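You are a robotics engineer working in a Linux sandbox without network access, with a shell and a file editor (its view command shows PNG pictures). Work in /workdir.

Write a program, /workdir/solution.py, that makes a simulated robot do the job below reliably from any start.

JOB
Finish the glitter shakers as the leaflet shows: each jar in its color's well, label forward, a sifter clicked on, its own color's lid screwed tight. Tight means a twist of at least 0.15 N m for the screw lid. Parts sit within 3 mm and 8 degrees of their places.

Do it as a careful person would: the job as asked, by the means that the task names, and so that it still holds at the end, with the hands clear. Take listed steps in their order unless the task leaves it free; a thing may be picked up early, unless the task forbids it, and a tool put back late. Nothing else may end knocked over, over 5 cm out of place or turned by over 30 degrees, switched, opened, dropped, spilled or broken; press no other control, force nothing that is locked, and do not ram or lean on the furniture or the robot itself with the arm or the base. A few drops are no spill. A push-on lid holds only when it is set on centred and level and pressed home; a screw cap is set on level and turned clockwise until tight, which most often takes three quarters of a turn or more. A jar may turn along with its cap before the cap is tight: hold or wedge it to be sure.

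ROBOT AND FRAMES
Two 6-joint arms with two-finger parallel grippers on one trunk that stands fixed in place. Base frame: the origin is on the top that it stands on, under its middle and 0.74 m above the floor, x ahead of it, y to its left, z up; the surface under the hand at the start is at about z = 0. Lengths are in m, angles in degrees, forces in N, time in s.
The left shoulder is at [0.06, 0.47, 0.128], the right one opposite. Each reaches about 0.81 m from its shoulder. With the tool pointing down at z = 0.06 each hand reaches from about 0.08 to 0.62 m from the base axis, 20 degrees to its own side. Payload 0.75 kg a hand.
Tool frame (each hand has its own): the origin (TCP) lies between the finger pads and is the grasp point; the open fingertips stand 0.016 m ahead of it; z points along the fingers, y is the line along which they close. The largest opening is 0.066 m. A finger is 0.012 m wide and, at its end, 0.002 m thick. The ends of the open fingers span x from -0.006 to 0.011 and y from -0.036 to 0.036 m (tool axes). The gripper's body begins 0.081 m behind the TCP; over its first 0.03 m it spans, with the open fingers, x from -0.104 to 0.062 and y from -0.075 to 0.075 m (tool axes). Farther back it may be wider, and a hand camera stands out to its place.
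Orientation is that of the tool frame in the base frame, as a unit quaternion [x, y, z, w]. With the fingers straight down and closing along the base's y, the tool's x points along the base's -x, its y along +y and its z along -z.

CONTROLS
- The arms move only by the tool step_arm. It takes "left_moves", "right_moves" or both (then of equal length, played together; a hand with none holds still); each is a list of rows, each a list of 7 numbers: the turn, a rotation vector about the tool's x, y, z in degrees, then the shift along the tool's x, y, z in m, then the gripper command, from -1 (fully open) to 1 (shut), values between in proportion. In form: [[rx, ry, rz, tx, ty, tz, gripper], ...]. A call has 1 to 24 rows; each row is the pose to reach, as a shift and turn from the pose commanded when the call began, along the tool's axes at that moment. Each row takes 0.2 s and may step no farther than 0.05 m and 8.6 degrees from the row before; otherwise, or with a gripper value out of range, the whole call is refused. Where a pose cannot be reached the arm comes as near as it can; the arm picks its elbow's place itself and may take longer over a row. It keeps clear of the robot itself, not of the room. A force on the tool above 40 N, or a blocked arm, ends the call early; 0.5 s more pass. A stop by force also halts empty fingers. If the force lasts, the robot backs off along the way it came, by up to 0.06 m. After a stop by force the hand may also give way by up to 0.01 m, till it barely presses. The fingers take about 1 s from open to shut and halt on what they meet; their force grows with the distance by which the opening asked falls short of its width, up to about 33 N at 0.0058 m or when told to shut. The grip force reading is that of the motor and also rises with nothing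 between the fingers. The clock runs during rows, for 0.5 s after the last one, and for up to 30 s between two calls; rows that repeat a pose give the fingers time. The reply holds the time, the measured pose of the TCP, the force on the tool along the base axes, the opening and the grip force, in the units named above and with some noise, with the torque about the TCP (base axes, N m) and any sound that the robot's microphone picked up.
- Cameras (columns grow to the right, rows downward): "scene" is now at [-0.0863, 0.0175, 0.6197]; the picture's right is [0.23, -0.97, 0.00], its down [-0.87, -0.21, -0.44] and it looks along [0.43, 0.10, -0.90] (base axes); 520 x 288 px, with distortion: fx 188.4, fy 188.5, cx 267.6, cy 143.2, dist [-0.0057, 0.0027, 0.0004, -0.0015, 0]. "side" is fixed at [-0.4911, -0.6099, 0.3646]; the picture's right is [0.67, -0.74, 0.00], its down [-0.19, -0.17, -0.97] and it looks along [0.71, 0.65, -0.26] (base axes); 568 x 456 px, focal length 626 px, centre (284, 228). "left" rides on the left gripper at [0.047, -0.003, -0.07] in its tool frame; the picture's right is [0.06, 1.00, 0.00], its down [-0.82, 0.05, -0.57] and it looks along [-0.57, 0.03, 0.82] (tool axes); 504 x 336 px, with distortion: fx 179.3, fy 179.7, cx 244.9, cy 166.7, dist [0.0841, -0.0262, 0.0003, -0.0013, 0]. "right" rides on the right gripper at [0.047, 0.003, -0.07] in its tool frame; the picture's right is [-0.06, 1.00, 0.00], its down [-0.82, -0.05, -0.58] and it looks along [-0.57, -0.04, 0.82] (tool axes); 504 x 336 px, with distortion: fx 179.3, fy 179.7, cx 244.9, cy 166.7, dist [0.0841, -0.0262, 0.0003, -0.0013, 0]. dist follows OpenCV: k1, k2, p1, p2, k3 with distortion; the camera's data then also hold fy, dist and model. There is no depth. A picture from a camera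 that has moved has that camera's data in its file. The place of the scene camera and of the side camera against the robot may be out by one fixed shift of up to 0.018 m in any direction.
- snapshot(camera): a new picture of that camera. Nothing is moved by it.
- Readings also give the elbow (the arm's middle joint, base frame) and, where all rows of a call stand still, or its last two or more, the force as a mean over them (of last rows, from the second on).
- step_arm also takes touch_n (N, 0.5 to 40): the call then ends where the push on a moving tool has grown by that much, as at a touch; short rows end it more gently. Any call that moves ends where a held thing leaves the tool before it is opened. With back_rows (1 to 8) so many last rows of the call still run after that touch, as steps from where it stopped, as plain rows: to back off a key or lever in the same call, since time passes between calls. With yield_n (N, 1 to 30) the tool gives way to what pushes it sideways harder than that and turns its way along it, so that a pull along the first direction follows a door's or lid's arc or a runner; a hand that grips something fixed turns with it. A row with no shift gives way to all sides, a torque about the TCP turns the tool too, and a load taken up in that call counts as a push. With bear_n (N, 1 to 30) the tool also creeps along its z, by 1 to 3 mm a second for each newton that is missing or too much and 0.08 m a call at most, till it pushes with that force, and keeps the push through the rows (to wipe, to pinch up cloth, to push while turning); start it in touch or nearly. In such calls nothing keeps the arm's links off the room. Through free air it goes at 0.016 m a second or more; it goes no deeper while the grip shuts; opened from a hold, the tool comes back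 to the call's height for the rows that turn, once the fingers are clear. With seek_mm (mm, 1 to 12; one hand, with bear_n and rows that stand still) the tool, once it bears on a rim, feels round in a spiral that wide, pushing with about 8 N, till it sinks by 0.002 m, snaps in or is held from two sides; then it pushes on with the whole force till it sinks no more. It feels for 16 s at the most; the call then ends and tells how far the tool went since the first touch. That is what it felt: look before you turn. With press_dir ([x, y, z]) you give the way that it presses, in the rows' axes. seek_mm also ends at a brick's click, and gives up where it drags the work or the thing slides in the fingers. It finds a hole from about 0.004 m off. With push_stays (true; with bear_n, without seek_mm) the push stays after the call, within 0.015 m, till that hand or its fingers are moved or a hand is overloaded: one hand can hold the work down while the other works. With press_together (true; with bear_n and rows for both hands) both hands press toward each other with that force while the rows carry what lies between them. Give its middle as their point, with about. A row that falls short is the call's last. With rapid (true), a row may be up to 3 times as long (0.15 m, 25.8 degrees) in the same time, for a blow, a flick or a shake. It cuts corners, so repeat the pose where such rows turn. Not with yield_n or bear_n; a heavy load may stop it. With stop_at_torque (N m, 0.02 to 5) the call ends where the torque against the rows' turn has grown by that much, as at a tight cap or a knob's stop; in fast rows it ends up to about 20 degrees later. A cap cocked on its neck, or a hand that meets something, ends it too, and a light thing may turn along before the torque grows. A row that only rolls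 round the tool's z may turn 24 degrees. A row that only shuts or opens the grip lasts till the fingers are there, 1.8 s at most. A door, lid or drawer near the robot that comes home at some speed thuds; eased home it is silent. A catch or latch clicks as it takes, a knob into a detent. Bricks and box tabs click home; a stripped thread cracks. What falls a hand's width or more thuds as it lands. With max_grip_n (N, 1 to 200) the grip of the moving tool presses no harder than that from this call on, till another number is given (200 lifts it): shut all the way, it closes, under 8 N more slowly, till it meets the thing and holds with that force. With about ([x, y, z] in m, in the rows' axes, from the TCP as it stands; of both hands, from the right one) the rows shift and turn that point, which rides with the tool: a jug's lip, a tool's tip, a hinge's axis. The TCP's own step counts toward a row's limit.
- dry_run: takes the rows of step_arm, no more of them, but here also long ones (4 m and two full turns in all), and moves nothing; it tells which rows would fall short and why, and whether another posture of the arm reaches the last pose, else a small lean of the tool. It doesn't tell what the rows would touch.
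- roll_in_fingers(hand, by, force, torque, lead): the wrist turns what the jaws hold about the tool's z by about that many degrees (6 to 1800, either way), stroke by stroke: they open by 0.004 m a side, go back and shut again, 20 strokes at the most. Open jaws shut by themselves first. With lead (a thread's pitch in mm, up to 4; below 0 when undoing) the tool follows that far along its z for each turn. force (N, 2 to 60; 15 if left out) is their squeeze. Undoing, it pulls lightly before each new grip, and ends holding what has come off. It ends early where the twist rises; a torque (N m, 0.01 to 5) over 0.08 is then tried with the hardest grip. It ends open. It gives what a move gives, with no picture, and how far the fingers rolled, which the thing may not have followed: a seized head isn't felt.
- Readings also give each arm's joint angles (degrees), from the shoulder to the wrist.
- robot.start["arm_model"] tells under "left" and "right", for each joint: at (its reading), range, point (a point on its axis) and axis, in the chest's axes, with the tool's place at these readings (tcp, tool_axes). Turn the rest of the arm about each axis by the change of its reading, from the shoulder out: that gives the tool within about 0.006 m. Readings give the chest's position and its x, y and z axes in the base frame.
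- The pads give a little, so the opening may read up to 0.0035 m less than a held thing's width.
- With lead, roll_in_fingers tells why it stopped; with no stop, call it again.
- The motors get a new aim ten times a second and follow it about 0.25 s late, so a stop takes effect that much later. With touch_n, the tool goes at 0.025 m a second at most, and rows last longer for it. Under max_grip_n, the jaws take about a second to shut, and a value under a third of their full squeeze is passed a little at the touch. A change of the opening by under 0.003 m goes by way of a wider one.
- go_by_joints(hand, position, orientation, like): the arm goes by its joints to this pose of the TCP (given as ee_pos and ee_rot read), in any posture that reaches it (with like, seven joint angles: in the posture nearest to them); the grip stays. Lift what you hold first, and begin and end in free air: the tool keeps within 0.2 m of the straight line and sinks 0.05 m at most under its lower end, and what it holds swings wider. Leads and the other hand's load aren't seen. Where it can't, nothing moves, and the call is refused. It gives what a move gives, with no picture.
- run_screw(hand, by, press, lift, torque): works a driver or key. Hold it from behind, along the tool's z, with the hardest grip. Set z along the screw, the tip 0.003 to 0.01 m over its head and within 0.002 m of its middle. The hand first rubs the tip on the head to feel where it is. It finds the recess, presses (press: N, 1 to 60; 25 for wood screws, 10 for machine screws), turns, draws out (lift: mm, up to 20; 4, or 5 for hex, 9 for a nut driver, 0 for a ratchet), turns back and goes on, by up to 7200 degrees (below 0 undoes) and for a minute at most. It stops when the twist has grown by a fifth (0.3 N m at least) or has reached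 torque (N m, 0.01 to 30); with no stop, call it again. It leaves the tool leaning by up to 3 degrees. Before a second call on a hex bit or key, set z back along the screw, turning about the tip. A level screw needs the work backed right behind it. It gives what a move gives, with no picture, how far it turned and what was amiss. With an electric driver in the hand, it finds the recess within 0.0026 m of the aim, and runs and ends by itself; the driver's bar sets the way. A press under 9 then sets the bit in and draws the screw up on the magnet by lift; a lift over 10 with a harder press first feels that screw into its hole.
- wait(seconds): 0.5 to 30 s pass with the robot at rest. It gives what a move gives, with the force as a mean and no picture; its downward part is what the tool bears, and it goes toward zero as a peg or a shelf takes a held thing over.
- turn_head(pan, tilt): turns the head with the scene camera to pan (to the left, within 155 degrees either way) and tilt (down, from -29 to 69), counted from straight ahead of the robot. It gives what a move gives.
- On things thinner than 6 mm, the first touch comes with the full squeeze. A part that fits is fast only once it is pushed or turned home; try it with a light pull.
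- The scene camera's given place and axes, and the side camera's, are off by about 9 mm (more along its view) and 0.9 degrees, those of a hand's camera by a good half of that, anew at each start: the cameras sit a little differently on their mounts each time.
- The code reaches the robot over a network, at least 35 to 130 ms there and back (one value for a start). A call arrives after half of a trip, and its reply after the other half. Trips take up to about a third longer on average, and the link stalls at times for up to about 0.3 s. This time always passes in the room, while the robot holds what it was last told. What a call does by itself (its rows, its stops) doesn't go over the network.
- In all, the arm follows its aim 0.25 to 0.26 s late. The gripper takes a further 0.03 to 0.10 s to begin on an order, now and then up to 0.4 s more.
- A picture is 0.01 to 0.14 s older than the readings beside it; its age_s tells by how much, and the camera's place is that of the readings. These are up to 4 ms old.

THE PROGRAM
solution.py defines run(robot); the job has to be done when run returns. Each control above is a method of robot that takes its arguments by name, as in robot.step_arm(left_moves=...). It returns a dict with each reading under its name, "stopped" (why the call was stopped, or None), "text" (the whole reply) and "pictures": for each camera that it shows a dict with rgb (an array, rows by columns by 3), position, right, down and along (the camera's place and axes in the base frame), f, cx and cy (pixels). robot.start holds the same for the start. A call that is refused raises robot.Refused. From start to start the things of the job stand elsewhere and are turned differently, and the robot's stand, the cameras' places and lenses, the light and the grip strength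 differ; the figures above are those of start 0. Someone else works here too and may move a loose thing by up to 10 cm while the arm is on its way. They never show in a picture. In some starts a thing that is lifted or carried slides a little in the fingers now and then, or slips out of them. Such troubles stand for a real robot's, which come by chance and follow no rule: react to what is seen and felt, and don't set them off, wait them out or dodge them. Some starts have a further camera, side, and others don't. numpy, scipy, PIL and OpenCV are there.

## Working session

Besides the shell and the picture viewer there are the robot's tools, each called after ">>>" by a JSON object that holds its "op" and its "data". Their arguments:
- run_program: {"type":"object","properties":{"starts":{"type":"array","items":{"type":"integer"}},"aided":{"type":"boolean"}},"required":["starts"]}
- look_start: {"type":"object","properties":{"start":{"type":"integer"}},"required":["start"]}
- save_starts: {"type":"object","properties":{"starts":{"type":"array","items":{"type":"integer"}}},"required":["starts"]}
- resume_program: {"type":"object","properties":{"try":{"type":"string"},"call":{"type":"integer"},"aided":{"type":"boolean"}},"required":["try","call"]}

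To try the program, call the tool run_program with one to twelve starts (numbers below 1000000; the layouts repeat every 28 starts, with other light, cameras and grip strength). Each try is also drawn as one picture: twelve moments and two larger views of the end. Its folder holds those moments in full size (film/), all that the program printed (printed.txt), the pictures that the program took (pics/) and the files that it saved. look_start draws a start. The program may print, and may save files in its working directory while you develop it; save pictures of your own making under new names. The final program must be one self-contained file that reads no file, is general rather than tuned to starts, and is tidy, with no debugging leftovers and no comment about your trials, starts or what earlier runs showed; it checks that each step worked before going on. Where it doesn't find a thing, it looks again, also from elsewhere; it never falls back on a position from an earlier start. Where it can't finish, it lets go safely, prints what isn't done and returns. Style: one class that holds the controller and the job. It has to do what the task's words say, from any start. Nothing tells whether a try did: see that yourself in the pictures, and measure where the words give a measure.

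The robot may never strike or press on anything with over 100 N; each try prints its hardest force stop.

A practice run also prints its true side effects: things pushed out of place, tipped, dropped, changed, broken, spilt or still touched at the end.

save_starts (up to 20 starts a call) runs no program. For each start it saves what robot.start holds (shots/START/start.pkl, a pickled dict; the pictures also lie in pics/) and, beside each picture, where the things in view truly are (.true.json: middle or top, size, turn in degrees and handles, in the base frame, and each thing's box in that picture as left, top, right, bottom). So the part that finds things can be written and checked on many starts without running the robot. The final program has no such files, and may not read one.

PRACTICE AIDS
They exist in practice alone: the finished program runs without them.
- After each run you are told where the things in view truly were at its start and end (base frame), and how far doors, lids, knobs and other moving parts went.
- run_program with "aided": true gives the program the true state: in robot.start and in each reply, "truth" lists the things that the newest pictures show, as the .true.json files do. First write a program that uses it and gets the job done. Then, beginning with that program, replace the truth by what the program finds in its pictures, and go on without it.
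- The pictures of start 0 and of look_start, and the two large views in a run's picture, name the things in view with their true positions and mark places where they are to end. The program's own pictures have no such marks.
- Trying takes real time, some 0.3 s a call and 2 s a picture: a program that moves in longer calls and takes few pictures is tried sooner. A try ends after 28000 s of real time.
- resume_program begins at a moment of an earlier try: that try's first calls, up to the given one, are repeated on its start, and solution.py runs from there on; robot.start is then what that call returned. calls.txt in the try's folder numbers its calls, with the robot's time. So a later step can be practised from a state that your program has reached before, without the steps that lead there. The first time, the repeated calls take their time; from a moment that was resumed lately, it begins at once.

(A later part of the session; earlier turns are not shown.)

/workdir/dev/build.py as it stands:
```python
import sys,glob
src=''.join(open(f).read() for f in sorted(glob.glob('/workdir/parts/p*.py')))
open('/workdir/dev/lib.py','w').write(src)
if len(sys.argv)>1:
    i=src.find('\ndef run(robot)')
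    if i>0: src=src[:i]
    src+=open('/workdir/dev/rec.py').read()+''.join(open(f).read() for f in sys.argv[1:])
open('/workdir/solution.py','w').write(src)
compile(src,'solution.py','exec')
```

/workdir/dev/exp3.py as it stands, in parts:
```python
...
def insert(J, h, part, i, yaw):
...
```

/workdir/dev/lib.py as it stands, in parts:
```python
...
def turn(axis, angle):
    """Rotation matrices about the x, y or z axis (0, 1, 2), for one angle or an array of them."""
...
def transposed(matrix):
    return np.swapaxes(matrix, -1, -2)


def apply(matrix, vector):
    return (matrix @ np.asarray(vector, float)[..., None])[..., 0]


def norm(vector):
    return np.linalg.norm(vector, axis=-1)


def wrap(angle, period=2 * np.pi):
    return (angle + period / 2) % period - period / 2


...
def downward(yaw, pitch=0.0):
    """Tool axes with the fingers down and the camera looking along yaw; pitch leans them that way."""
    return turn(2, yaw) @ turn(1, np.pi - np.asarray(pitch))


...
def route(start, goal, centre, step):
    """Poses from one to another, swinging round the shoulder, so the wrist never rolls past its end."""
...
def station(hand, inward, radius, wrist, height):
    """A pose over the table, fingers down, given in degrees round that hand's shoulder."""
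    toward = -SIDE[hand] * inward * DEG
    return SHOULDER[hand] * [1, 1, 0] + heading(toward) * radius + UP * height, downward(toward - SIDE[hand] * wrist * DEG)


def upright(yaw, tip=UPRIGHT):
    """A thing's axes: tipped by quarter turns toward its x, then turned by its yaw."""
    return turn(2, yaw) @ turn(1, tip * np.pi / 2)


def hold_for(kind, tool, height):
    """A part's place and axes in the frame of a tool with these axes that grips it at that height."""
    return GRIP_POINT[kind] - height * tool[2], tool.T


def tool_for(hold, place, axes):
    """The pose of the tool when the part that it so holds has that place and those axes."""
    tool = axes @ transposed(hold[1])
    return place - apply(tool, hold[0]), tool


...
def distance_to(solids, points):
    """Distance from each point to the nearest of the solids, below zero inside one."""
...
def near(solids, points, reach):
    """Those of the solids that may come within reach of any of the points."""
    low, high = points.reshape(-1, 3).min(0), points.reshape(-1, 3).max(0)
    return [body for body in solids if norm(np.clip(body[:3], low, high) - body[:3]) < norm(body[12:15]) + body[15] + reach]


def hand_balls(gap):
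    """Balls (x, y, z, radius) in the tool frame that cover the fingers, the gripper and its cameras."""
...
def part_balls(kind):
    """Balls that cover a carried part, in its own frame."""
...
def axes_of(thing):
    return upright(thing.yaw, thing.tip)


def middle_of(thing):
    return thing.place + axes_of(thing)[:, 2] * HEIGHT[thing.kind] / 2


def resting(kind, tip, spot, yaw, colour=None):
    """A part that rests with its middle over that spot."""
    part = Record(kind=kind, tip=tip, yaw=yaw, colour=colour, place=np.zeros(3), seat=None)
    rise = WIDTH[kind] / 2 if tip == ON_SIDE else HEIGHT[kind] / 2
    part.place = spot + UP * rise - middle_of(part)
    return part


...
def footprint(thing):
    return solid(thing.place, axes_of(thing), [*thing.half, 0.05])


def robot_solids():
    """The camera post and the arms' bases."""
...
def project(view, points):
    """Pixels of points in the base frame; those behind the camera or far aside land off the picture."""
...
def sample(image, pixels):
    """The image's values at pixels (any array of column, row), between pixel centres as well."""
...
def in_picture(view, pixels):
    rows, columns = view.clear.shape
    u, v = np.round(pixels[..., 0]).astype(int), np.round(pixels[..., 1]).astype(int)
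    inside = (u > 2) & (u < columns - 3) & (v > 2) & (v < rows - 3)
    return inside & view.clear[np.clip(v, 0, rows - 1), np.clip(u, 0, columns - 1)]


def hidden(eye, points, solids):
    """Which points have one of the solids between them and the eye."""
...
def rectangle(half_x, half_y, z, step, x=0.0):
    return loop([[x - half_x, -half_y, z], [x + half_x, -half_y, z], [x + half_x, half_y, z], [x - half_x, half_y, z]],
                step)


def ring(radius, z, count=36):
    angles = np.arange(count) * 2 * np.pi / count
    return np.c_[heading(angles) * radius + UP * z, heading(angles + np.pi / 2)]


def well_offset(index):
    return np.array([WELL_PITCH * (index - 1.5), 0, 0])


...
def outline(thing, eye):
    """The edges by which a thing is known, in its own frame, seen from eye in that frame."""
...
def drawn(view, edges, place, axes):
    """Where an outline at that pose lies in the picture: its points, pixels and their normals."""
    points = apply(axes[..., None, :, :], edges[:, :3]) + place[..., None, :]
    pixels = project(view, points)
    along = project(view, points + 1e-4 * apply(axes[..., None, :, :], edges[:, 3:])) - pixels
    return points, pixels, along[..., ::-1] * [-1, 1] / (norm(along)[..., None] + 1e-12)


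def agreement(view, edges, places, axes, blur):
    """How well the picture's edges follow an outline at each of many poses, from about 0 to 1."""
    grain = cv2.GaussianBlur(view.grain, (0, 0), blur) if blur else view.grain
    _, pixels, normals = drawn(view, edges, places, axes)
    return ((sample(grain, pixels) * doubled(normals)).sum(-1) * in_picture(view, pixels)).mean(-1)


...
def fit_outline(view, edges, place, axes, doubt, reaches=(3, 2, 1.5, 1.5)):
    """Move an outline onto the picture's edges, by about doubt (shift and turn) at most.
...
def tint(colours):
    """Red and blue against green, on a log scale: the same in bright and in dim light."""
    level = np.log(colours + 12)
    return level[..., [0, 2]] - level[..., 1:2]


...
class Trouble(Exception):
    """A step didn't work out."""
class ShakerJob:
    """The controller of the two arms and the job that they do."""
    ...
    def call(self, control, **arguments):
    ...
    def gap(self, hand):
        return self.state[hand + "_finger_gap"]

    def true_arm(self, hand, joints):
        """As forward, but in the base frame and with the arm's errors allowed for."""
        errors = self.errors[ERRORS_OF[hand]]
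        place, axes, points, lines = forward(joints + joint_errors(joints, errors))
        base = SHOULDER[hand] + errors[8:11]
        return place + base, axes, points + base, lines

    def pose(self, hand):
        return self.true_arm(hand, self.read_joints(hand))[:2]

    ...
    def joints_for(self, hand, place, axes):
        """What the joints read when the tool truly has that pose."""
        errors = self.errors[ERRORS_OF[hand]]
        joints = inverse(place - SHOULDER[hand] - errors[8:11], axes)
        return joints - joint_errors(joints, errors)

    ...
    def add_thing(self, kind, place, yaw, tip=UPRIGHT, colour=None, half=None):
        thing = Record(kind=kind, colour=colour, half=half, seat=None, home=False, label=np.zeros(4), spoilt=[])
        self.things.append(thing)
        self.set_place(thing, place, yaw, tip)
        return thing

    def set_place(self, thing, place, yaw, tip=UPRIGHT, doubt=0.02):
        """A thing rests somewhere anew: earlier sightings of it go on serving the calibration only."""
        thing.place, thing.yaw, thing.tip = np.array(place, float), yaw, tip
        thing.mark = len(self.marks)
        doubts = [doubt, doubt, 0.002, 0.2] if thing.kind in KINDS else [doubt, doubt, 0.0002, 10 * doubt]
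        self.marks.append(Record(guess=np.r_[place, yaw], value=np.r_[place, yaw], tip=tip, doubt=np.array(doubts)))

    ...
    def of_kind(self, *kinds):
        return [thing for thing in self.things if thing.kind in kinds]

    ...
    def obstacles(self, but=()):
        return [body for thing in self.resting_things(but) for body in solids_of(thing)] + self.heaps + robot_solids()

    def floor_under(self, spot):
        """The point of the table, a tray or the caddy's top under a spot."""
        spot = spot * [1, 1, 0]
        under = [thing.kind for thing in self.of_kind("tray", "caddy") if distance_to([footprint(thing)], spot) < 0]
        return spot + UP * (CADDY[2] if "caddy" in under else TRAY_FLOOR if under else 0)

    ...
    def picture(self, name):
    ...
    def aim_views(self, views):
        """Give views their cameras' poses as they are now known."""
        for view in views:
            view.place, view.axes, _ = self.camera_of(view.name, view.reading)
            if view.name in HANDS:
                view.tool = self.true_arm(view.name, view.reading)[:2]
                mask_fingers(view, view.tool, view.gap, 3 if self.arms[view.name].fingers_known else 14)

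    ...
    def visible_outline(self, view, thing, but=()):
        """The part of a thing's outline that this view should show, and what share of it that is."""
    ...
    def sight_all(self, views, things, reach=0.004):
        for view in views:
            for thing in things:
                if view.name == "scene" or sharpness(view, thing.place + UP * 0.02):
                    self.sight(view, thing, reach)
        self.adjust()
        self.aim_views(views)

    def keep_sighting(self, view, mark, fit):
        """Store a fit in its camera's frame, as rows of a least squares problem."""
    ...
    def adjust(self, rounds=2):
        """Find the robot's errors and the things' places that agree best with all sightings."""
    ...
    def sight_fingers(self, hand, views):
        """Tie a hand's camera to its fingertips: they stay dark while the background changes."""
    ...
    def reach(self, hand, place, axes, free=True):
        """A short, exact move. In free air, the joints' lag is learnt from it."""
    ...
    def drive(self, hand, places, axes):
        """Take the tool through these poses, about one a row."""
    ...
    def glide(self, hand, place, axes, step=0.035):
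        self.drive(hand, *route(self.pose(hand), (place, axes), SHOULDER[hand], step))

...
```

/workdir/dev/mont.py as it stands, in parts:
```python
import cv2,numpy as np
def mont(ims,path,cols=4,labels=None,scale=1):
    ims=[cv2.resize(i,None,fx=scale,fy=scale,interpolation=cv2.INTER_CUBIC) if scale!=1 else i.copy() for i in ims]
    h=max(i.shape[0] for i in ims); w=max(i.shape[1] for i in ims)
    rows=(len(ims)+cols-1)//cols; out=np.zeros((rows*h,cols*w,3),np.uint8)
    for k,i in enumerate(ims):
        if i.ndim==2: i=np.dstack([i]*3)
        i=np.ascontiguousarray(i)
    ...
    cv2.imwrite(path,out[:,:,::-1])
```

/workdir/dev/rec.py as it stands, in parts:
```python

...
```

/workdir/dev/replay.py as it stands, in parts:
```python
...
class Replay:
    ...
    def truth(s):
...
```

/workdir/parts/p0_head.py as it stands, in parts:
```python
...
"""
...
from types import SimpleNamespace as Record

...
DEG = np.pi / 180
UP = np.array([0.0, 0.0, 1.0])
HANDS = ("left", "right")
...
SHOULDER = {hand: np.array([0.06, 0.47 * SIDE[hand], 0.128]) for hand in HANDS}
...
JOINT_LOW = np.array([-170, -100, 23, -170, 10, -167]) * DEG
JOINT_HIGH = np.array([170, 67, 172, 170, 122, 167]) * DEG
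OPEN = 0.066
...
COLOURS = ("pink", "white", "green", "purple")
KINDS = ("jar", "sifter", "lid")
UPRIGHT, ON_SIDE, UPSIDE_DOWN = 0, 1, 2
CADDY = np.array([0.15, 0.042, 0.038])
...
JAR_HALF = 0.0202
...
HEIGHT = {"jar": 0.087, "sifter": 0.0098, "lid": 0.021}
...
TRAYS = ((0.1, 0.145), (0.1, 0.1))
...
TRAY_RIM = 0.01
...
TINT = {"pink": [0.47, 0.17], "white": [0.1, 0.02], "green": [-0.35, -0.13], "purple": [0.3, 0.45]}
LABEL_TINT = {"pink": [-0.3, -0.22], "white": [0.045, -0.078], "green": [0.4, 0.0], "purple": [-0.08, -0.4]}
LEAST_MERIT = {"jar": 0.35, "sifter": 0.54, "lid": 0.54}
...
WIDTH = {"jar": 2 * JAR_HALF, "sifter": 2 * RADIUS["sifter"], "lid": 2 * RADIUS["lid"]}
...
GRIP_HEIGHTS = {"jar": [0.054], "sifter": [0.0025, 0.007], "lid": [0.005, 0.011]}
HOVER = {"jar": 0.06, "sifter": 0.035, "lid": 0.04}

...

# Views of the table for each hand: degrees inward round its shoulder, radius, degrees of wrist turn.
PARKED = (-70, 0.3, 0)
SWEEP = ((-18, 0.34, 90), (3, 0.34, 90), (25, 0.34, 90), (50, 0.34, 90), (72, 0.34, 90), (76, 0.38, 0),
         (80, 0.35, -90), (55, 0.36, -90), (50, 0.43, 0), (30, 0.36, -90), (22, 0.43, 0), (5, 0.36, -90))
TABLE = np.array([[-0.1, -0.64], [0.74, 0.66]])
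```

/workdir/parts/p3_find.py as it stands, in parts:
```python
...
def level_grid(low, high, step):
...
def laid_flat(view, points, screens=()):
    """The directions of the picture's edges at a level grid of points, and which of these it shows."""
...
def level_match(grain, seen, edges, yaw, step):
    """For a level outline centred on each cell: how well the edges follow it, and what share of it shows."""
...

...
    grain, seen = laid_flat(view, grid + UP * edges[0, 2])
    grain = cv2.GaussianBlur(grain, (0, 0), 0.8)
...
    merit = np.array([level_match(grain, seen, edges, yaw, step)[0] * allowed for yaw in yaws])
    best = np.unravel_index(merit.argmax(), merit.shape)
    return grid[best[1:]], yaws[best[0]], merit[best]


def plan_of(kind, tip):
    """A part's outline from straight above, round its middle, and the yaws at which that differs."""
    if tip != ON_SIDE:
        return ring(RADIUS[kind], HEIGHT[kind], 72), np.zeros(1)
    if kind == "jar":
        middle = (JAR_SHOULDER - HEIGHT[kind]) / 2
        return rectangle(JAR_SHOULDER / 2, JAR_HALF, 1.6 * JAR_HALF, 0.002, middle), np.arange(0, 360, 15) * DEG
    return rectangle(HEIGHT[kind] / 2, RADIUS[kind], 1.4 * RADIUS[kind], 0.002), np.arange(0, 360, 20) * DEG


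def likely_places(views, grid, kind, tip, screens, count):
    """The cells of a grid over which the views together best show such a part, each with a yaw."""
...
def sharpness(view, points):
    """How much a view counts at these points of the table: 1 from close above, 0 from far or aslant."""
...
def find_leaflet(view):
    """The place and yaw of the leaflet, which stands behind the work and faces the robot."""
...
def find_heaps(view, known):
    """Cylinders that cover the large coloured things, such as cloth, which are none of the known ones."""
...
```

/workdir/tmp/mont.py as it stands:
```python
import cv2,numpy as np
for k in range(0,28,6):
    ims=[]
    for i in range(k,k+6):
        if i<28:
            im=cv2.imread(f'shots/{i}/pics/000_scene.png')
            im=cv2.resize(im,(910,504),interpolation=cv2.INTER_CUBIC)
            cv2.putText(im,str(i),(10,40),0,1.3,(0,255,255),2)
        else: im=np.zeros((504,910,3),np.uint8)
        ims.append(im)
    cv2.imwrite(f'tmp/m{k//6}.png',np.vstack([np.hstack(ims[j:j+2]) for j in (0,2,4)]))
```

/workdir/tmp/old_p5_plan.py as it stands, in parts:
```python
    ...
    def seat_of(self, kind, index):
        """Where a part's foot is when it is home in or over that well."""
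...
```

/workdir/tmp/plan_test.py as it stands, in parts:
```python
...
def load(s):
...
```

```bash
cd /workdir && mv parts/p5_plan.py tmp/old_p5_plan.py && cat > parts/p5_survey.py <<'E'

    # -- Finding the things --------------------------------------------------------------------

    def survey(self):
        """Look the table over, calibrate the robot on the furniture, and find the parts."""
        for hand in HANDS:
            self.glide(hand, *station(hand, *PARKED, 0.25))
        views = [self.find_furniture()]
        for hand in HANDS:
            sweep = self.sweep(hand, 0.22)
            self.calibrate(hand, sweep)
            views += sweep
        self.aim_views(views)
        self.face_caddy(views)
        self.set_place(self.of_kind("leaflet")[0], *find_leaflet(views[0]))
        self.sight_all(views, self.things, 0.008)
        self.heaps = find_heaps(views[0], self.screens(views[0]) + [footprint(tray) for tray in self.of_kind("tray")])
        self.find_parts(views, TABLE, [UPRIGHT])

    def overview(self, pan=0, tilt=62):
        self.use(None)
        self.call("turn_head", pan=pan, tilt=tilt)
        return self.picture("scene")

    def sweep(self, hand, height):
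        poses = [station(hand, *stop, height) for stop in SWEEP]
        return [self.view_from(hand, pose) for pose in poses if self.clearance(hand, *pose, OPEN) > 0.01]

    def view_from(self, hand, pose):
        self.travel(hand, *pose)
        return self.picture(hand)

    def find_furniture(self):
        """Find the caddy, the trays and the leaflet with the head's camera; gives the view that shows them."""
        for pan, tilt in ((0, 62), (15, 55), (-15, 55), (0, 48)):
            view, self.things = self.overview(pan, tilt), []
            for kind, half in (("caddy", CADDY[:2]), ("tray", TRAYS[0]), ("tray", TRAYS[1])):
                place, yaw, merit = find_level(view, Record(kind=kind, half=half), np.arange(-180, 0, 3) * DEG,
                                               TABLE.mean(0), (TABLE[1] - TABLE[0]) / 2, map(footprint, self.things))
                if merit > 0.4:
                    self.add_thing(kind, place, yaw, half=half)
            if len(self.things) == 3:
                break
        if not self.of_kind("caddy"):
            raise Trouble("the caddy is nowhere to be seen")
        self.caddy = self.of_kind("caddy")[0]
        self.sight_all([view], self.things)
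        self.add_thing("leaflet", *find_leaflet(view))
        return view

    def best_views(self, views, things):
        pairs = [(view, thing) for view in views for thing in things]
        return sorted(pairs, key=lambda pair: -self.visible_outline(*pair)[1] * sharpness(pair[0], pair[1].place))

    def fit_afar(self, view, thing, reach, turns):
        """As fit, for the caddy or a tray that may lie far from where it is expected."""
        found = Record(**vars(thing))
        found.place, found.yaw, _ = find_level(view, thing, thing.yaw + turns * DEG, thing.place[:2], reach)
        edges, share = self.visible_outline(view, found, [thing, *self.of_kind(*KINDS)])
        if share < 0.3:
            return None
        fit = fit_outline(view, edges, found.place, axes_of(found), [0.01] * 3 + [3 * DEG] * 3, (8, 6, 4, 3, 2, 1.5, 1.5))
        return fit if fit.share > 0.7 else None

    def calibrate(self, hand, views):
        """Find an arm's errors from how the furniture and its own fingers lie in its views."""
        found = 0
        for view, thing in self.best_views(views, self.of_kind("caddy", "tray"))[:10]:
            self.aim_views([view])
            fit = self.fit_afar(view, thing, 0.03 if found else 0.07, np.arange(-12, 13, 2))
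            if fit:
                self.keep_sighting(view, thing.mark, fit)
                self.adjust(4)
                found += 1
        self.aim_views(views)
        self.sight_fingers(hand, views)
        self.adjust()

    def side_tint(self, view, thing, axes, middle, half_width, half_height):
        """How much a view counts for a patch that faces along -y of these axes, and the patch's tint."""
        x, z = np.meshgrid(np.linspace(-half_width, half_width, 11), np.linspace(-half_height, half_height, 7))
        points = thing.place + (middle + np.stack([x, 0 * x, z], -1).reshape(-1, 3)) @ axes.T
        ray, pixels = points.mean(0) - view.place, project(view, points)
        facing = ray @ axes[:, 1] / norm(ray)
        seen = in_picture(view, pixels) & (facing > 0.17)
        if seen.mean() > 0.7:
            seen &= ~hidden(view.place, points, self.screens(view, [thing]))
        if seen.mean() < 0.7:
            return 0, np.zeros(2)
        size = norm(ray) / view.focal[0] / np.sqrt(facing)
        return np.clip((0.0042 - size) / 0.0015, 0, 1), np.median(tint(sample(view.smooth, pixels[seen])), 0)

    def face_caddy(self, views):
        """Turn the caddy's frame so that its -y side is the one with stickers, which are bluer than wood."""
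        evidence = 0
        for view in views:
            for sign, axes in ((1, axes_of(self.caddy)), (-1, turn(2, self.caddy.yaw + np.pi))):
                for index in (1, 2, 3):
                    middle = well_offset(index) + [0, -CADDY[1], CADDY[2] / 2]
                    weight, colour = self.side_tint(view, self.caddy, axes, middle, 0.012, 0.006)
                    evidence += sign * weight * (0.25 - (colour - view.cast) @ [1, -1])
        if evidence < -0.3:
            self.set_place(self.caddy, self.caddy.place, self.caddy.yaw + np.pi)

    def read_label(self, view, jar):
        """Add what a view says on which side of a jar bears the label."""
        way = np.array(LABEL_TINT[jar.colour])
        for side in range(4):
            axes = turn(2, jar.yaw + side * np.pi / 2)
            upper, label = self.side_tint(view, jar, axes, [0, -JAR_HALF, 0.05], 0.011, 0.007)
            lower, plain = self.side_tint(view, jar, axes, [0, -JAR_HALF, 0.0175], 0.011, 0.0065)
            jar.label[side] += min(upper, lower) * np.clip((label - plain) @ way / (way @ way) - 0.45, -0.45, 0.45)

    def label_turn(self, jar):
        """How far round from a jar's -y side its label is, or None while that is in doubt."""
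        second, best = np.sort(jar.label)[-2:]
        return jar.label.argmax() * np.pi / 2 if best - second > 0.35 and best > -0.2 else None

    def examine(self, views, part, but=()):
        """Move a part to where it fits the views best nearby, and note how well it fits and is seen."""
        weights = [sharpness(view, middle_of(part)) for view in views]
        views = [(view, weight) for view, weight in zip(views, weights) if weight > 0.3 * np.sort(weights)[-4:].mean()]
        coarse = np.arange(-10, 11, 10) if part.tip == ON_SIDE else np.arange(-45, 45, 9) if part.kind == "jar" else [0]
        for step, turns in ((0.002, coarse), (0.0007, [-4, 0, 4] if len(coarse) > 1 else [0])):
            shifts, fits = step * level_grid([-2, -2], [3, 3], 1).reshape(-1, 3), []
            for yaw in part.yaw + np.array(turns) * DEG:
                trial = resting(part.kind, part.tip, self.floor_under(middle_of(part)), yaw)
                total, weights = np.zeros(len(shifts)), 0
                for view, weight in views:
                    edges, share = self.visible_outline(view, trial, but)
                    if share > 0.35:
                        total += weight * share * agreement(view, edges, trial.place + shifts, axes_of(trial), 0)
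                        weights += weight * share
                fits.append((total.max() / (weights + 0.15), weights, trial.place + shifts[total.argmax()], yaw))
            merit, part.seen, part.place, part.yaw = max(fits, key=lambda fit: fit[0])
        part.merit = merit / LEAST_MERIT[part.kind]
        return part

    def colour_costs(self, views, part):
        """How far a part's tint is from that of each colour."""
        middle = part.place + UP * HEIGHT[part.kind] if part.tip == UPRIGHT else middle_of(part)
        points = middle + level_grid([-0.009] * 2, [0.01] * 2, 0.003).reshape(-1, 3)
        total, weights = np.zeros(2), 1e-6
        for view in views:
            pixels = project(view, points)
            if in_picture(view, pixels).all() and not hidden(view.place, points, self.screens(view, [part])).any():
                colours = sample(view.smooth, pixels)
                weight = sharpness(view, middle) * (0.1 if np.median(colours.max(1)) > 250 else 1)
                total, weights = total + weight * (np.median(tint(colours), 0) - view.cast), weights + weight
        return norm(total / weights - [TINT[colour] for colour in COLOURS]) ** 2

    def room_for(self, part):
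        solids = self.obstacles(self.of_kind("tray"))
        return distance_to(solids, middle_of(part)) > (0.003 if part.tip == ON_SIDE else 0.012)

    def find_parts(self, views, region, tips):
        """Add the missing parts that these views show in a region of the table."""
        grid, screens = level_grid(*region, 0.002), self.obstacles(self.of_kind("tray"))
        missing = {kind: 4 - len(self.of_kind(kind)) for kind in KINDS}
        trials = [resting(kind, tip, spot, yaw) for kind in KINDS for tip in tips if missing[kind]
                  for spot, yaw in likely_places(views, grid, kind, tip, screens, 2 * missing[kind] + 3)]
        trials = [self.examine(views, trial) for trial in trials if self.room_for(trial)]
        found = []
        for trial in sorted(trials, key=lambda trial: -trial.merit):
            if trial.merit > 1 and len(self.of_kind(trial.kind)) < 4 and self.room_for(trial):
                found.append(self.add_thing(trial.kind, trial.place, trial.yaw, trial.tip))
        self.sight_all(views, found)
        for kind in ("jar", "lid"):
            parts = [part for part in found if part.kind == kind]
            free = [k for k, colour in enumerate(COLOURS) if all(part.colour != colour for part in self.of_kind(kind))]
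            costs = np.array([self.colour_costs(views, part)[free] for part in parts]).reshape(len(parts), len(free))
            for row, column in zip(*linear_sum_assignment(costs)):
                parts[row].colour = COLOURS[free[column]]
        for jar in self.of_kind("jar"):
            if jar.tip == UPRIGHT and any(jar is part for part in found):
                for view in views:
                    self.read_label(view, jar)
E
python3 - <<'E'
import re
p='/workdir/parts/p3_find.py'; s=open(p).read()
old=s[s.index('def find_level'):s.index('def plan_of')]
new='''def find_level(view, thing, yaws, middle, reach, taken=(), step=0.004):
    """The place within reach of a middle, and the yaw, at which the caddy or a tray fits best, and how well."""
    edges = outline(thing, None) if thing.kind == "caddy" else rectangle(*thing.half, TRAY_RIM / 2, 0.006)
    border = reach + norm(thing.half)
    grid = level_grid(middle - border, middle + border, step)
    grain, seen = laid_flat(view, grid + UP * edges[0, 2])
    grain = cv2.GaussianBlur(grain, (0, 0), 0.8)
    allowed = (np.abs(grid[..., :2] - middle) <= reach).all(-1) & (distance_to(taken, grid) > 0.03)
    merit = np.array([level_match(grain, seen, edges, yaw, step)[0] * allowed for yaw in yaws])
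    best = np.unravel_index(merit.argmax(), merit.shape)
    return grid[best[1:]], yaws[best[0]], merit[best]


'''
open(p,'w').write(s.replace(old,new))
E
cat > parts/p6_plan.py <<'E'

    # -- Planning ------------------------------------------------------------------------------

    def within_reach(self, hand, places, axes):
        joints = self.joints_for(hand, places, axes)
        return ((joints > JOINT_LOW) & (joints < JOINT_HIGH)).all(-1)

    def clearance(self, hand, places, axes, gap, but=(), load=None):
        """The room left round the hand, its forearm and a load (kind, hold) at each pose; -1 if out of reach."""
        balls = hand_balls(gap)
        if load:
            carried, (place, frame) = part_balls(load[0]), load[1]
            balls = np.vstack([balls, np.c_[carried[:, :3] @ frame.T + place, carried[:, 3]]])
        points = places[..., None, :] + balls[:, :3] @ transposed(axes)
        room = (distance_to(near(self.obstacles(but), points, 0.07), points) - balls[:, 3]).min(-1)
        bulk = balls[:, 2] < -0.04
        room = np.minimum(room, (points[..., bulk, 2] - balls[bulk, 3]).min(-1))
        joints = self.true_arm(hand, self.joints_for(hand, places, axes))[2]
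        forearm = np.stack([joints[..., 2, :] * share + joints[..., 4, :] * (1 - share) for share in (0.2, 0.4, 0.6)], -2)
        room = np.minimum(room, distance_to(robot_solids()[:2], forearm).min(-1) - 0.04)
        return np.where(self.within_reach(hand, places, axes), np.minimum(room, 0.025), -1)

    def column(self, hand, places, axes, rises, gap, but, load=None):
        """The least room on the way straight up from each of these poses."""
        ways = places[..., None, :] + np.array(rises)[:, None] * UP
        return self.clearance(hand, ways, np.repeat(axes[..., None, :, :], len(rises), -3), gap, but, load).min(-1)

    def comfort(self, hand, places, axes):
        """A small bonus for poses with the wrist near its middle and the arm neither folded nor stretched."""
        joints = self.joints_for(hand, places, axes)
        radius = norm((places - SHOULDER[hand])[..., :2])
        return (-0.001 * ((joints[..., [3, 5]] / np.pi) ** 2) @ [8, 1]
                - 0.02 * np.maximum(np.abs(radius - 0.36) - 0.14, 0))

    def raised(self, hand, place, axes, height, radius=1.0):
        """That pose, at least that high, and drawn in to a radius round the shoulder and into reach."""
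        out = (place - SHOULDER[hand]) * [1, 1, 0]
        radii = np.maximum(min(norm(out), radius), 0.2 if height > place[2] + 0.08 else 0) - np.arange(70) * 0.004
        places = SHOULDER[hand] * [1, 1, 0] + out / norm(out) * radii[:, None] + UP * max(place[2], height)
        return places[np.argmax(self.within_reach(hand, places, axes))], axes

    def find_way(self, hand, start, goal):
        """Of a few ways over the things, the lowest that leaves room; by how much it falls short; its least room."""
        arm, best = self.arms[hand], None
        for radius in (1.0, 0.42, 0.3):
            for height in (0, 0.07, 0.1, 0.13, 0.16, 0.2, 0.24, 0.3):
                stops = [start, self.raised(hand, *start, height), self.raised(hand, *start, height, radius),
                         self.raised(hand, *goal, height, radius), self.raised(hand, *goal, height), goal]
                legs = [route(a, b, SHOULDER[hand], 0.012) for a, b in zip(stops, stops[1:])]
                places, axes = (np.vstack([start[k][None]] + [leg[k] for leg in legs]) for k in (0, 1))
                room = self.clearance(hand, places, axes, self.gap(hand), load=arm.load and (arm.load.kind, arm.hold))
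                if arm.load:
                    middles = places + apply(axes, arm.hold[0] + arm.hold[1][:, 2] * HEIGHT[arm.load.kind] / 2)
                    room = np.minimum(room, middles[:, 2] - max(HEIGHT[arm.load.kind], WIDTH[arm.load.kind]) / 2 + 0.01)
                swept = np.cumsum(np.r_[0, norm(np.diff(places[:, :2], axis=0)) + 0.05 * norm(np.diff(axes[..., 0], axis=0))])
                needed = np.minimum(room[0] + 0.25 * swept, room[-1] + 0.25 * (swept[-1] - swept))
                lack = (np.minimum(needed - 0.002, 0.022) - room).max()
                if best is None or lack < best[1]:
                    best = stops, lack, room.min()
                if lack <= 0:
                    return best
        return best

    def travel(self, hand, place, axes):
        """Take the tool to a pose by a way that keeps it and its load clear of everything."""
        self.use(hand)
        stops, lack, room = self.find_way(hand, self.pose(hand), (place, axes))
        if lack > 0.003 and room < 0.004:
            raise Trouble(f"the {hand} hand finds no clear way")
        places, frames = [], []
        for a, b in zip(stops, stops[1:]):
            if norm(a[0] - b[0]) + norm(a[1] - b[1]).max() > 1e-4:
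                leg = route(a, b, SHOULDER[hand], 0.035)
                places += [*leg[0], b[0]]
                frames += [*leg[1], b[1]]
        if places:
            self.drive(hand, np.array(places[:-1]), np.array(frames[:-1]))

    def use(self, hand):
        """Make a hand, or none, the working one; the other swings out to its own side."""
        if self.working not in (None, hand):
            self.travel(self.working, *station(self.working, *PARKED, 0.25))
        self.working = hand

    def grip_pose(self, grip, part):
        return tool_for(grip.hold, part.place, upright(part.yaw + grip.turn, part.tip))

    def grip_room(self, hand, part, places, axes, gap):
        """The room that the fingers have on their way down to a part and while they shut."""
        return np.minimum(self.column(hand, places, axes, [0, 0.01, 0.025, HOVER[part.kind]], gap, [part]),
                          self.clearance(hand, places, axes, WIDTH[part.kind], [part]))

    def grips(self, hand, part, pitches):
        """The ways in which a hand can take a part, best first. Pitches count from the part's own axis."""
        count = 1 if part.tip == ON_SIDE else 4 if part.kind == "jar" else 24
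        turns, found = np.arange(count) * 2 * np.pi / count, []
        for pitch, facing, height in product(pitches, (0, np.pi) if count == 1 else (0,), GRIP_HEIGHTS[part.kind]):
            level = height + 0.005 * abs(np.sin(pitch * DEG))
            hold = hold_for(part.kind, downward(facing, pitch * DEG), level if abs(pitch) < 90 else HEIGHT[part.kind] - level)
            places, axes = tool_for(hold, part.place, upright(part.yaw + turns, part.tip))
            if not self.within_reach(hand, places, axes).any():
                continue
            merit = self.comfort(hand, places, axes) - 0.0001 * abs(pitch) - 1.2 * (height - GRIP_HEIGHTS[part.kind][0])
            for closing, spoilt in part.spoilt:
                merit -= 0.008 * (axes[:, :, 1] @ closing) ** 8 * (1 if spoilt == height else 0.3)
            for spare in (0.018, 0.008):
                room = self.grip_room(hand, part, places, axes, WIDTH[part.kind] + spare)
                found += [Record(hand=hand, hold=hold, height=height, turn=turns[k], gap=WIDTH[part.kind] + spare,
                                 merit=merit[k] + min(room[k], 0.008) + 0.3 * spare) for k in np.flatnonzero(room > 0.0005)]
        return sorted(found, key=lambda grip: -grip.merit)

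    def fitting(self, hand, part, hold, index, yaws):
        """The best of these yaws for a part so held to be put home at that well, and its merit (below 0 if none)."""
        places, axes = tool_for(hold, self.seat_of(part.kind, index), upright(yaws))
        stack = [part] + [thing for thing in self.things if thing.seat == index]
        room = self.column(hand, places, axes, [0, 0.02, 0.05], WIDTH[part.kind] + 0.009, stack)
        if part.kind != "jar":
            room = np.minimum(room, self.clearance(hand, places + PEEK @ transposed(axes), axes, WIDTH[part.kind], stack))
        merit = np.where(room > 0.001, 0.01 + np.minimum(room, 0.012) + self.comfort(hand, places, axes), -1)
        return yaws[merit.argmax()], merit.max()

    def home_yaws(self, part, turn=0.0):
        """The yaws at which a part, its frame turned by that much, may be put home."""
        if part.kind != "jar":
            return np.arange(24) * np.pi / 12
        return np.array([self.caddy.yaw - (self.label_turn(part) or 0) + turn])

    def direct_grip(self, part, index):
        """The best grip with which one hand can both take a part and put it home, if there is one."""
        best = None
        for hand in HANDS:
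            for grip in self.grips(hand, part, [0])[:8 if part.kind == "jar" else 1]:
                merit = self.fitting(hand, part, grip.hold, index, self.home_yaws(part, grip.turn))[1]
                grip.merit += merit
                if merit > 0 and (best is None or grip.merit > best.merit):
                    best = grip
        return best

    def stopover(self, hand, part, hold, index):
        """The part as it could be stood on a free spot: a quarter turn more upright, or in reach of its well."""
        tip = max(part.tip - 1, UPRIGHT)
        plain = hold_for(part.kind, downward(0), GRIP_HEIGHTS[part.kind][0])
        yaws = self.caddy.yaw + np.arange(24) * np.pi / 12
        takers = [taker for taker in HANDS if self.fitting(taker, part, plain, index, yaws[::6])[1] > 0]
        spots = level_grid([0.06, -0.45], [0.5, 0.45], 0.015).reshape(-1, 3)
        free = distance_to(self.obstacles([part]) + [footprint(tray) for tray in self.of_kind("tray")], spots + UP * 0.005)
        strain = {name: np.maximum(np.abs(norm((spots - SHOULDER[name])[:, :2]) - 0.37) - 0.12, 0) for name in HANDS}
        merit = np.minimum(free, 0.07) - 0.05 * norm(spots - part.place) - 0.5 * strain[hand]
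        if part.tip == UPRIGHT and takers:
            merit -= 0.5 * np.min([strain[taker] for taker in takers], axis=0)
        for spot in spots[np.argsort(-np.where(free > 0.035, merit, -9))[:60]]:
            frames = upright(yaws, tip)
            feet = spot + UP * (WIDTH if tip == ON_SIDE else HEIGHT)[part.kind] / 2 - frames[..., 2] * HEIGHT[part.kind] / 2
            places, axes = tool_for(hold, feet, frames)
            room = self.column(hand, places, axes, [0, 0.02, 0.05], WIDTH[part.kind] + 0.012, [part], (part.kind, hold))
            best = np.argmax(np.minimum(room, 0.015) + self.comfort(hand, places, axes))
            stood = Record(**{**vars(part), "place": feet[best], "yaw": yaws[best], "tip": tip, "spoilt": []})
            if room[best] > 0.003 and (part.tip != UPRIGHT or self.onward_grip(part, stood, index)):
                return stood
        return None

    def onward_grip(self, part, stood, index):
        """A direct grip for a part once it stands elsewhere."""
        things, self.things = self.things, [stood if thing is part else thing for thing in self.things]
        grip, self.things = self.direct_grip(stood, index), things
        return grip

    def stopover_grip(self, part, index):
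        """The best grip with which a part can be taken to a stopover, if there is one."""
        grips = [grip for hand in HANDS for grip in self.grips(hand, part, PITCHES[part.tip])[:4]]
        grips.sort(key=lambda grip: -grip.merit)
        return next((grip for grip in grips if self.stopover(grip.hand, part, grip.hold, index)), None)
E
python3 - <<'E'
p='/workdir/parts/p0_head.py'; s=open(p).read()
s=s.replace('from types import','from itertools import product\nfrom types import')
s=s.replace('''HOVER = {"jar": 0.06, "sifter": 0.035, "lid": 0.04}
''','''HOVER = {"jar": 0.06, "sifter": 0.035, "lid": 0.04}

# How far the fingers may lean from a part's axis when it stands, lies or is upside down, and the
# shift from a cap's seat at which the hand's camera sees that seat past the cap.
PITCHES = ((0, 10, 18, 26, -12, -24), (35, 42, 48, 55, -35, -42, -48, -55), (132, 138, -132, -138))
PEEK = np.array([-0.035, 0, -0.04])
''')
open(p,'w').write(s)
E
python3 dev/build.py && python3 - <<'E'
import pickle,numpy as np,json,glob
z=[]
for s in range(28):
    d=pickle.load(open(f'/workdir/shots/{s}/start.pkl','rb')); z.append([*d['left_ee_pos'],*d['right_ee_pos']])
z=np.array(z); print(z.min(0),z.max(0))
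names={}
for s in range(28):
    T={}
    for f in glob.glob(f'/workdir/shots/{s}/pics/*.true.json'):
        for t in json.load(open(f))['things']: T[(t['name'],tuple(t['centre']))]=t
    for t in T.values():
        names.setdefault(t['name'],[]).append(t)
        if t.get('tilt',0)>0: print(s,t)
for n,v in names.items(): print(n,len(v),np.min([t['centre'] for t in v],0),np.max([t['centre'] for t in v],0),v[0]['size'], min(t['yaw'] for t in v),max(t['yaw'] for t in v))
E
```

```text
[ 0.281   0.0182  0.2221  0.2722 -0.47    0.2152] [ 0.4215  0.3222  0.2814  0.4171 -0.0485  0.3227]
9 {'name': 'glitter jar', 'centre': [0.222, 0.439, 0.053], 'size': [0.041, 0.041, 0.087], 'yaw': 3.0, 'tilt': 4, 'foot_top_z': [0.008, 0.098], 'box': [455, -13, 510, 17]}
20 {'name': 'sifter', 'centre': [0.222, -0.192, 0.01], 'size': [0.036, 0.036, 0.01], 'yaw': 0.0, 'tilt': 1, 'foot_top_z': [0.005, 0.015]}
shaker caddy 28 [ 0.191 -0.066  0.019] [0.346 0.147 0.019] [0.3, 0.084, 0.038] -179.0 177.0
glitter jar 112 [ 0.025 -0.06   0.044] [0.523 0.567 0.053] [0.041, 0.041, 0.087] -180.0 178.0
sifter 112 [ 0.004 -0.519  0.005] [0.638 0.154 0.01 ] [0.036, 0.036, 0.01] -157.0 179.0
screw lid 112 [-0.017 -0.5    0.011] [0.654 0.09  0.015] [0.043, 0.043, 0.021] -177.0 178.0
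shaker leaflet 27 [ 0.52  -0.091  0.133] [0.627 0.101 0.133] [0.42, 0.193, 0.265] -94.0 -90.0
lid tray 27 [ 0.265 -0.337  0.005] [ 0.365 -0.185  0.005] [0.2, 0.29, 0.01] -90.0 -88.0
jar tray 23 [0.26  0.225 0.005] [0.401 0.416 0.005] [0.2, 0.2, 0.01] -97.0 -81.0Traceback (most recent call last):
  File "<stdin>", line 14, in <module>
KeyError: 'size'
```

```bash
cd /workdir && cat > dev/offsurvey.py <<'E'
"""Offline survey on recorded views; compares with the truth."""
import sys,time; sys.path.insert(0,'/workdir/dev')
exec(open('/workdir/dev/lib.py').read())
from replay import *
from mont import mont
np.set_printoptions(precision=2, suppress=True, linewidth=200)
NAMES = {'shaker caddy': 'caddy', 'glitter jar': 'jar', 'sifter': 'sifter', 'screw lid': 'lid', 'shaker leaflet': 'leaflet', 'lid tray': 'tray', 'jar tray': 'tray'}
def surveyed(run):
    R=Replay(run); J=ShakerJob(R); V=R.views(J,59)
    def got(W): J.aim_views(W); return W
    J.glide=lambda *a:None; J.overview=lambda *a:got(V[:1])[0]; J.sweep=lambda h,z:got([v for v in V if v.name==h])
    J.survey()
    return J,V,R.truth()
def overlay(v,pts,im=None,scale=2,col=(255,0,0)):
    if im is None: im=cv2.resize(np.clip(v.smooth*(200/np.percentile(v.smooth,85)),0,255).astype(np.uint8),None,fx=scale,fy=scale,interpolation=cv2.INTER_CUBIC)
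    for p in project(v,pts): cv2.circle(im,tuple(((p+.5)*scale-.5).round().astype(int).tolist()),1,col,-1)
    return im
def compare(J,T):
    out=[]
    for t in J.things:
        x=min([x for x in T if NAMES.get(x['name'])==t.kind],key=lambda x:norm((x['centre']-t.place)[:2]),default=None)
        if x is None: out.append(t.kind+'?'); continue
        d=norm((x['centre']-t.place)[:2])*1000; s='%s%s %.0f'%(t.kind[0],(t.colour or '')[:2],d)
        if t.kind=='caddy': s+='/%.0f'%(wrap(t.yaw-x['yaw']*DEG)/DEG)
        if t.kind=='jar':
            f=J.label_turn(t); e=wrap(t.yaw+t.label.argmax()*np.pi/2-x['yaw']*DEG)/DEG
            s+='/%s%.0f(%.1f)'%('?' if f is None else '',e,np.diff(np.sort(t.label)[-2:])[0])
        out.append(s)
    return ' '.join(out)
if __name__=='__main__':
    ims=[]
    for s in sys.argv[1:]:
        t0=time.process_time(); J,V,T=surveyed(f'009_start{s}')
        print(s,'%.0fs'%(time.process_time()-t0),len(J.things),[a.fingers_known for a in J.arms.values()],compare(J,T),'heaps',len(J.heaps),flush=True)
        pts=[drawn(V[0],outline(t,(V[0].place-t.place)@axes_of(t)),t.place,axes_of(t))[0] for t in J.things]+[ring(h[15],h[2]*2)[:,:3]+h[:3]*[1,1,0] for h in J.heaps]
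        cv2.imwrite(f'/workdir/tmp/sv{s}.png',overlay(V[0],np.vstack(pts),scale=1)[...,::-1])
        del J.glide,J.overview,J.sweep; J.robot=None; pickle.dump((vars(J),T),open(f'/workdir/tmp/sv{s}.pkl','wb'))
E
export OMP_NUM_THREADS=1 OPENBLAS_NUM_THREADS=1
(python3 dev/offsurvey.py 28 30 31 32 33 35 > tmp/o1.txt 2>&1 &) ; python3 dev/offsurvey.py 37 39 44 48 52 55 > tmp/o2.txt 2>&1; sleep 8; cat tmp/o1.txt tmp/o2.txt
```

```text
28 21s 16 [True, True] c 2/-0 t 4 t 3 l 3 jpi 3/2(1.1) jpu 2/-1(1.4) jgr 3/0(0.5) lwh 3 s 3 s 3 lpu 4 jwh 2/1(1.5) s 3 lgr 2 lpi 3 s 3 heaps 6
30 21s 16 [True, True] c 3/0 t 4 t 5 l 6 jpi 4/?-0(0.1) jgr 4/0(1.3) s 4 s 4 jpu 6/?1(0.2) lgr 3 s 3 s 3 lwh 2 lpi 2 jwh 3/?-89(0.0) lpu 5 heaps 6
31 20s 16 [True, True] c 1/0 t 1 t 2 l 3 jpi 2/?0(0.0) jpu 2/?-179(0.0) jgr 3/?0(0.2) s 1 s 1 s 1 s 1 lpu 1 lwh 1 jwh 3/?1(0.1) lgr 2 lpi 1 heaps 5
32 19s 16 [True, True] c 6/0 t 4 t 6 l 2 jwh 6/-1(1.9) jpi 6/-1(0.4) jpu 6/?89(0.0) s 4 jgr 7/-1(0.9) s 4 lpu 4 lpi 4 lwh 5 s 5 s 4 lgr 5 heaps 7
33 18s 16 [True, True] c 4/0 t 5 t 6 l 6 jpi 5/-2(0.4) jpu 5/1(0.8) jgr 3/?1(0.3) lwh 5 lpi 4 lpu 5 s 5 s 5 jwh 4/-0(0.7) s 4 s 3 lgr 4 heaps 6
35 18s 16 [True, True] c 1/-0 t 2 t 3 l 1 jpu 4/?-91(0.0) jwh 3/1(0.6) jpi 4/?0(0.1) s 3 jgr 2/-1(0.6) lwh 2 s 1 s 3 s 3 lpu 3 lgr 2 lpi 4 heaps 6
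37 22s 16 [True, True] c 3/1 t 0 t 5 l 5 jgr 4/?0(0.1) jwh 5/?0(0.2) s 1 s 1 lgr 0 lpu 0 jpu 4/1(1.5) lwh 2 s 2 s 2 lpi 1 jpi 4/0(0.7) heaps 7
39 23s 16 [True, True] c 9/1 t 10 t 8 l 10 jpu 9/-0(1.1) jpi 10/0(0.6) jgr 7/-1(1.2) s 10 jwh 10/-0(1.5) lwh 13 s 11 lpi 10 lgr 9 s 8 lpu 8 s 10 heaps 5
44 19s 16 [True, True] c 5/-1 t 4 t 9 l 6 jpi 10/-1(0.7) jwh 9/1(1.0) lpi 3 s 4 jgr 5/-0(0.9) jpu 5/?-2(0.3) lwh 5 s 2 s 2 s 2 lgr 3 lpu 6 heaps 6
48 19s 16 [True, True] c 2/-0 t 1 t 2 l 2 jpi 2/?0(0.0) jpu 1/0(1.1) jgr 2/0(0.7) lgr 2 lwh 1 s 3 s 2 s 1 jwh 1/-1(0.8) lpi 2 lpu 2 s 1 heaps 5
52 18s 16 [True, True] c 4/0 t 3 t 5 l 6 jpu 5/?0(0.1) jpi 5/?-0(0.2) jgr 4/-0(0.8) lwh 3 s 3 lpu 4 jwh 3/?0(0.3) lpi 4 s 3 s 3 lgr 2 s 2 heaps 7
55 18s 16 [True, True] c 5/1 t 6 t 8 l 11 jpi 7/1(1.6) jgr 7/0(0.4) jpu 7/1(1.6) lpi 6 s 6 lgr 5 lwh 7 jwh 4/1(0.5) s 2 s 3 s 3 lpu 10 heaps 6
```

```bash
cd /workdir && python3 - <<'E'
import sys; sys.path.insert(0,'dev')
from mont import *
S=[28,30,31,32,33,35,37,39,44,48,52,55]
mont([cv2.imread(f'tmp/sv{s}.png')[...,::-1] for s in S],'tmp/a.png',3,labels=S)
E
```

```text
(no output)
```

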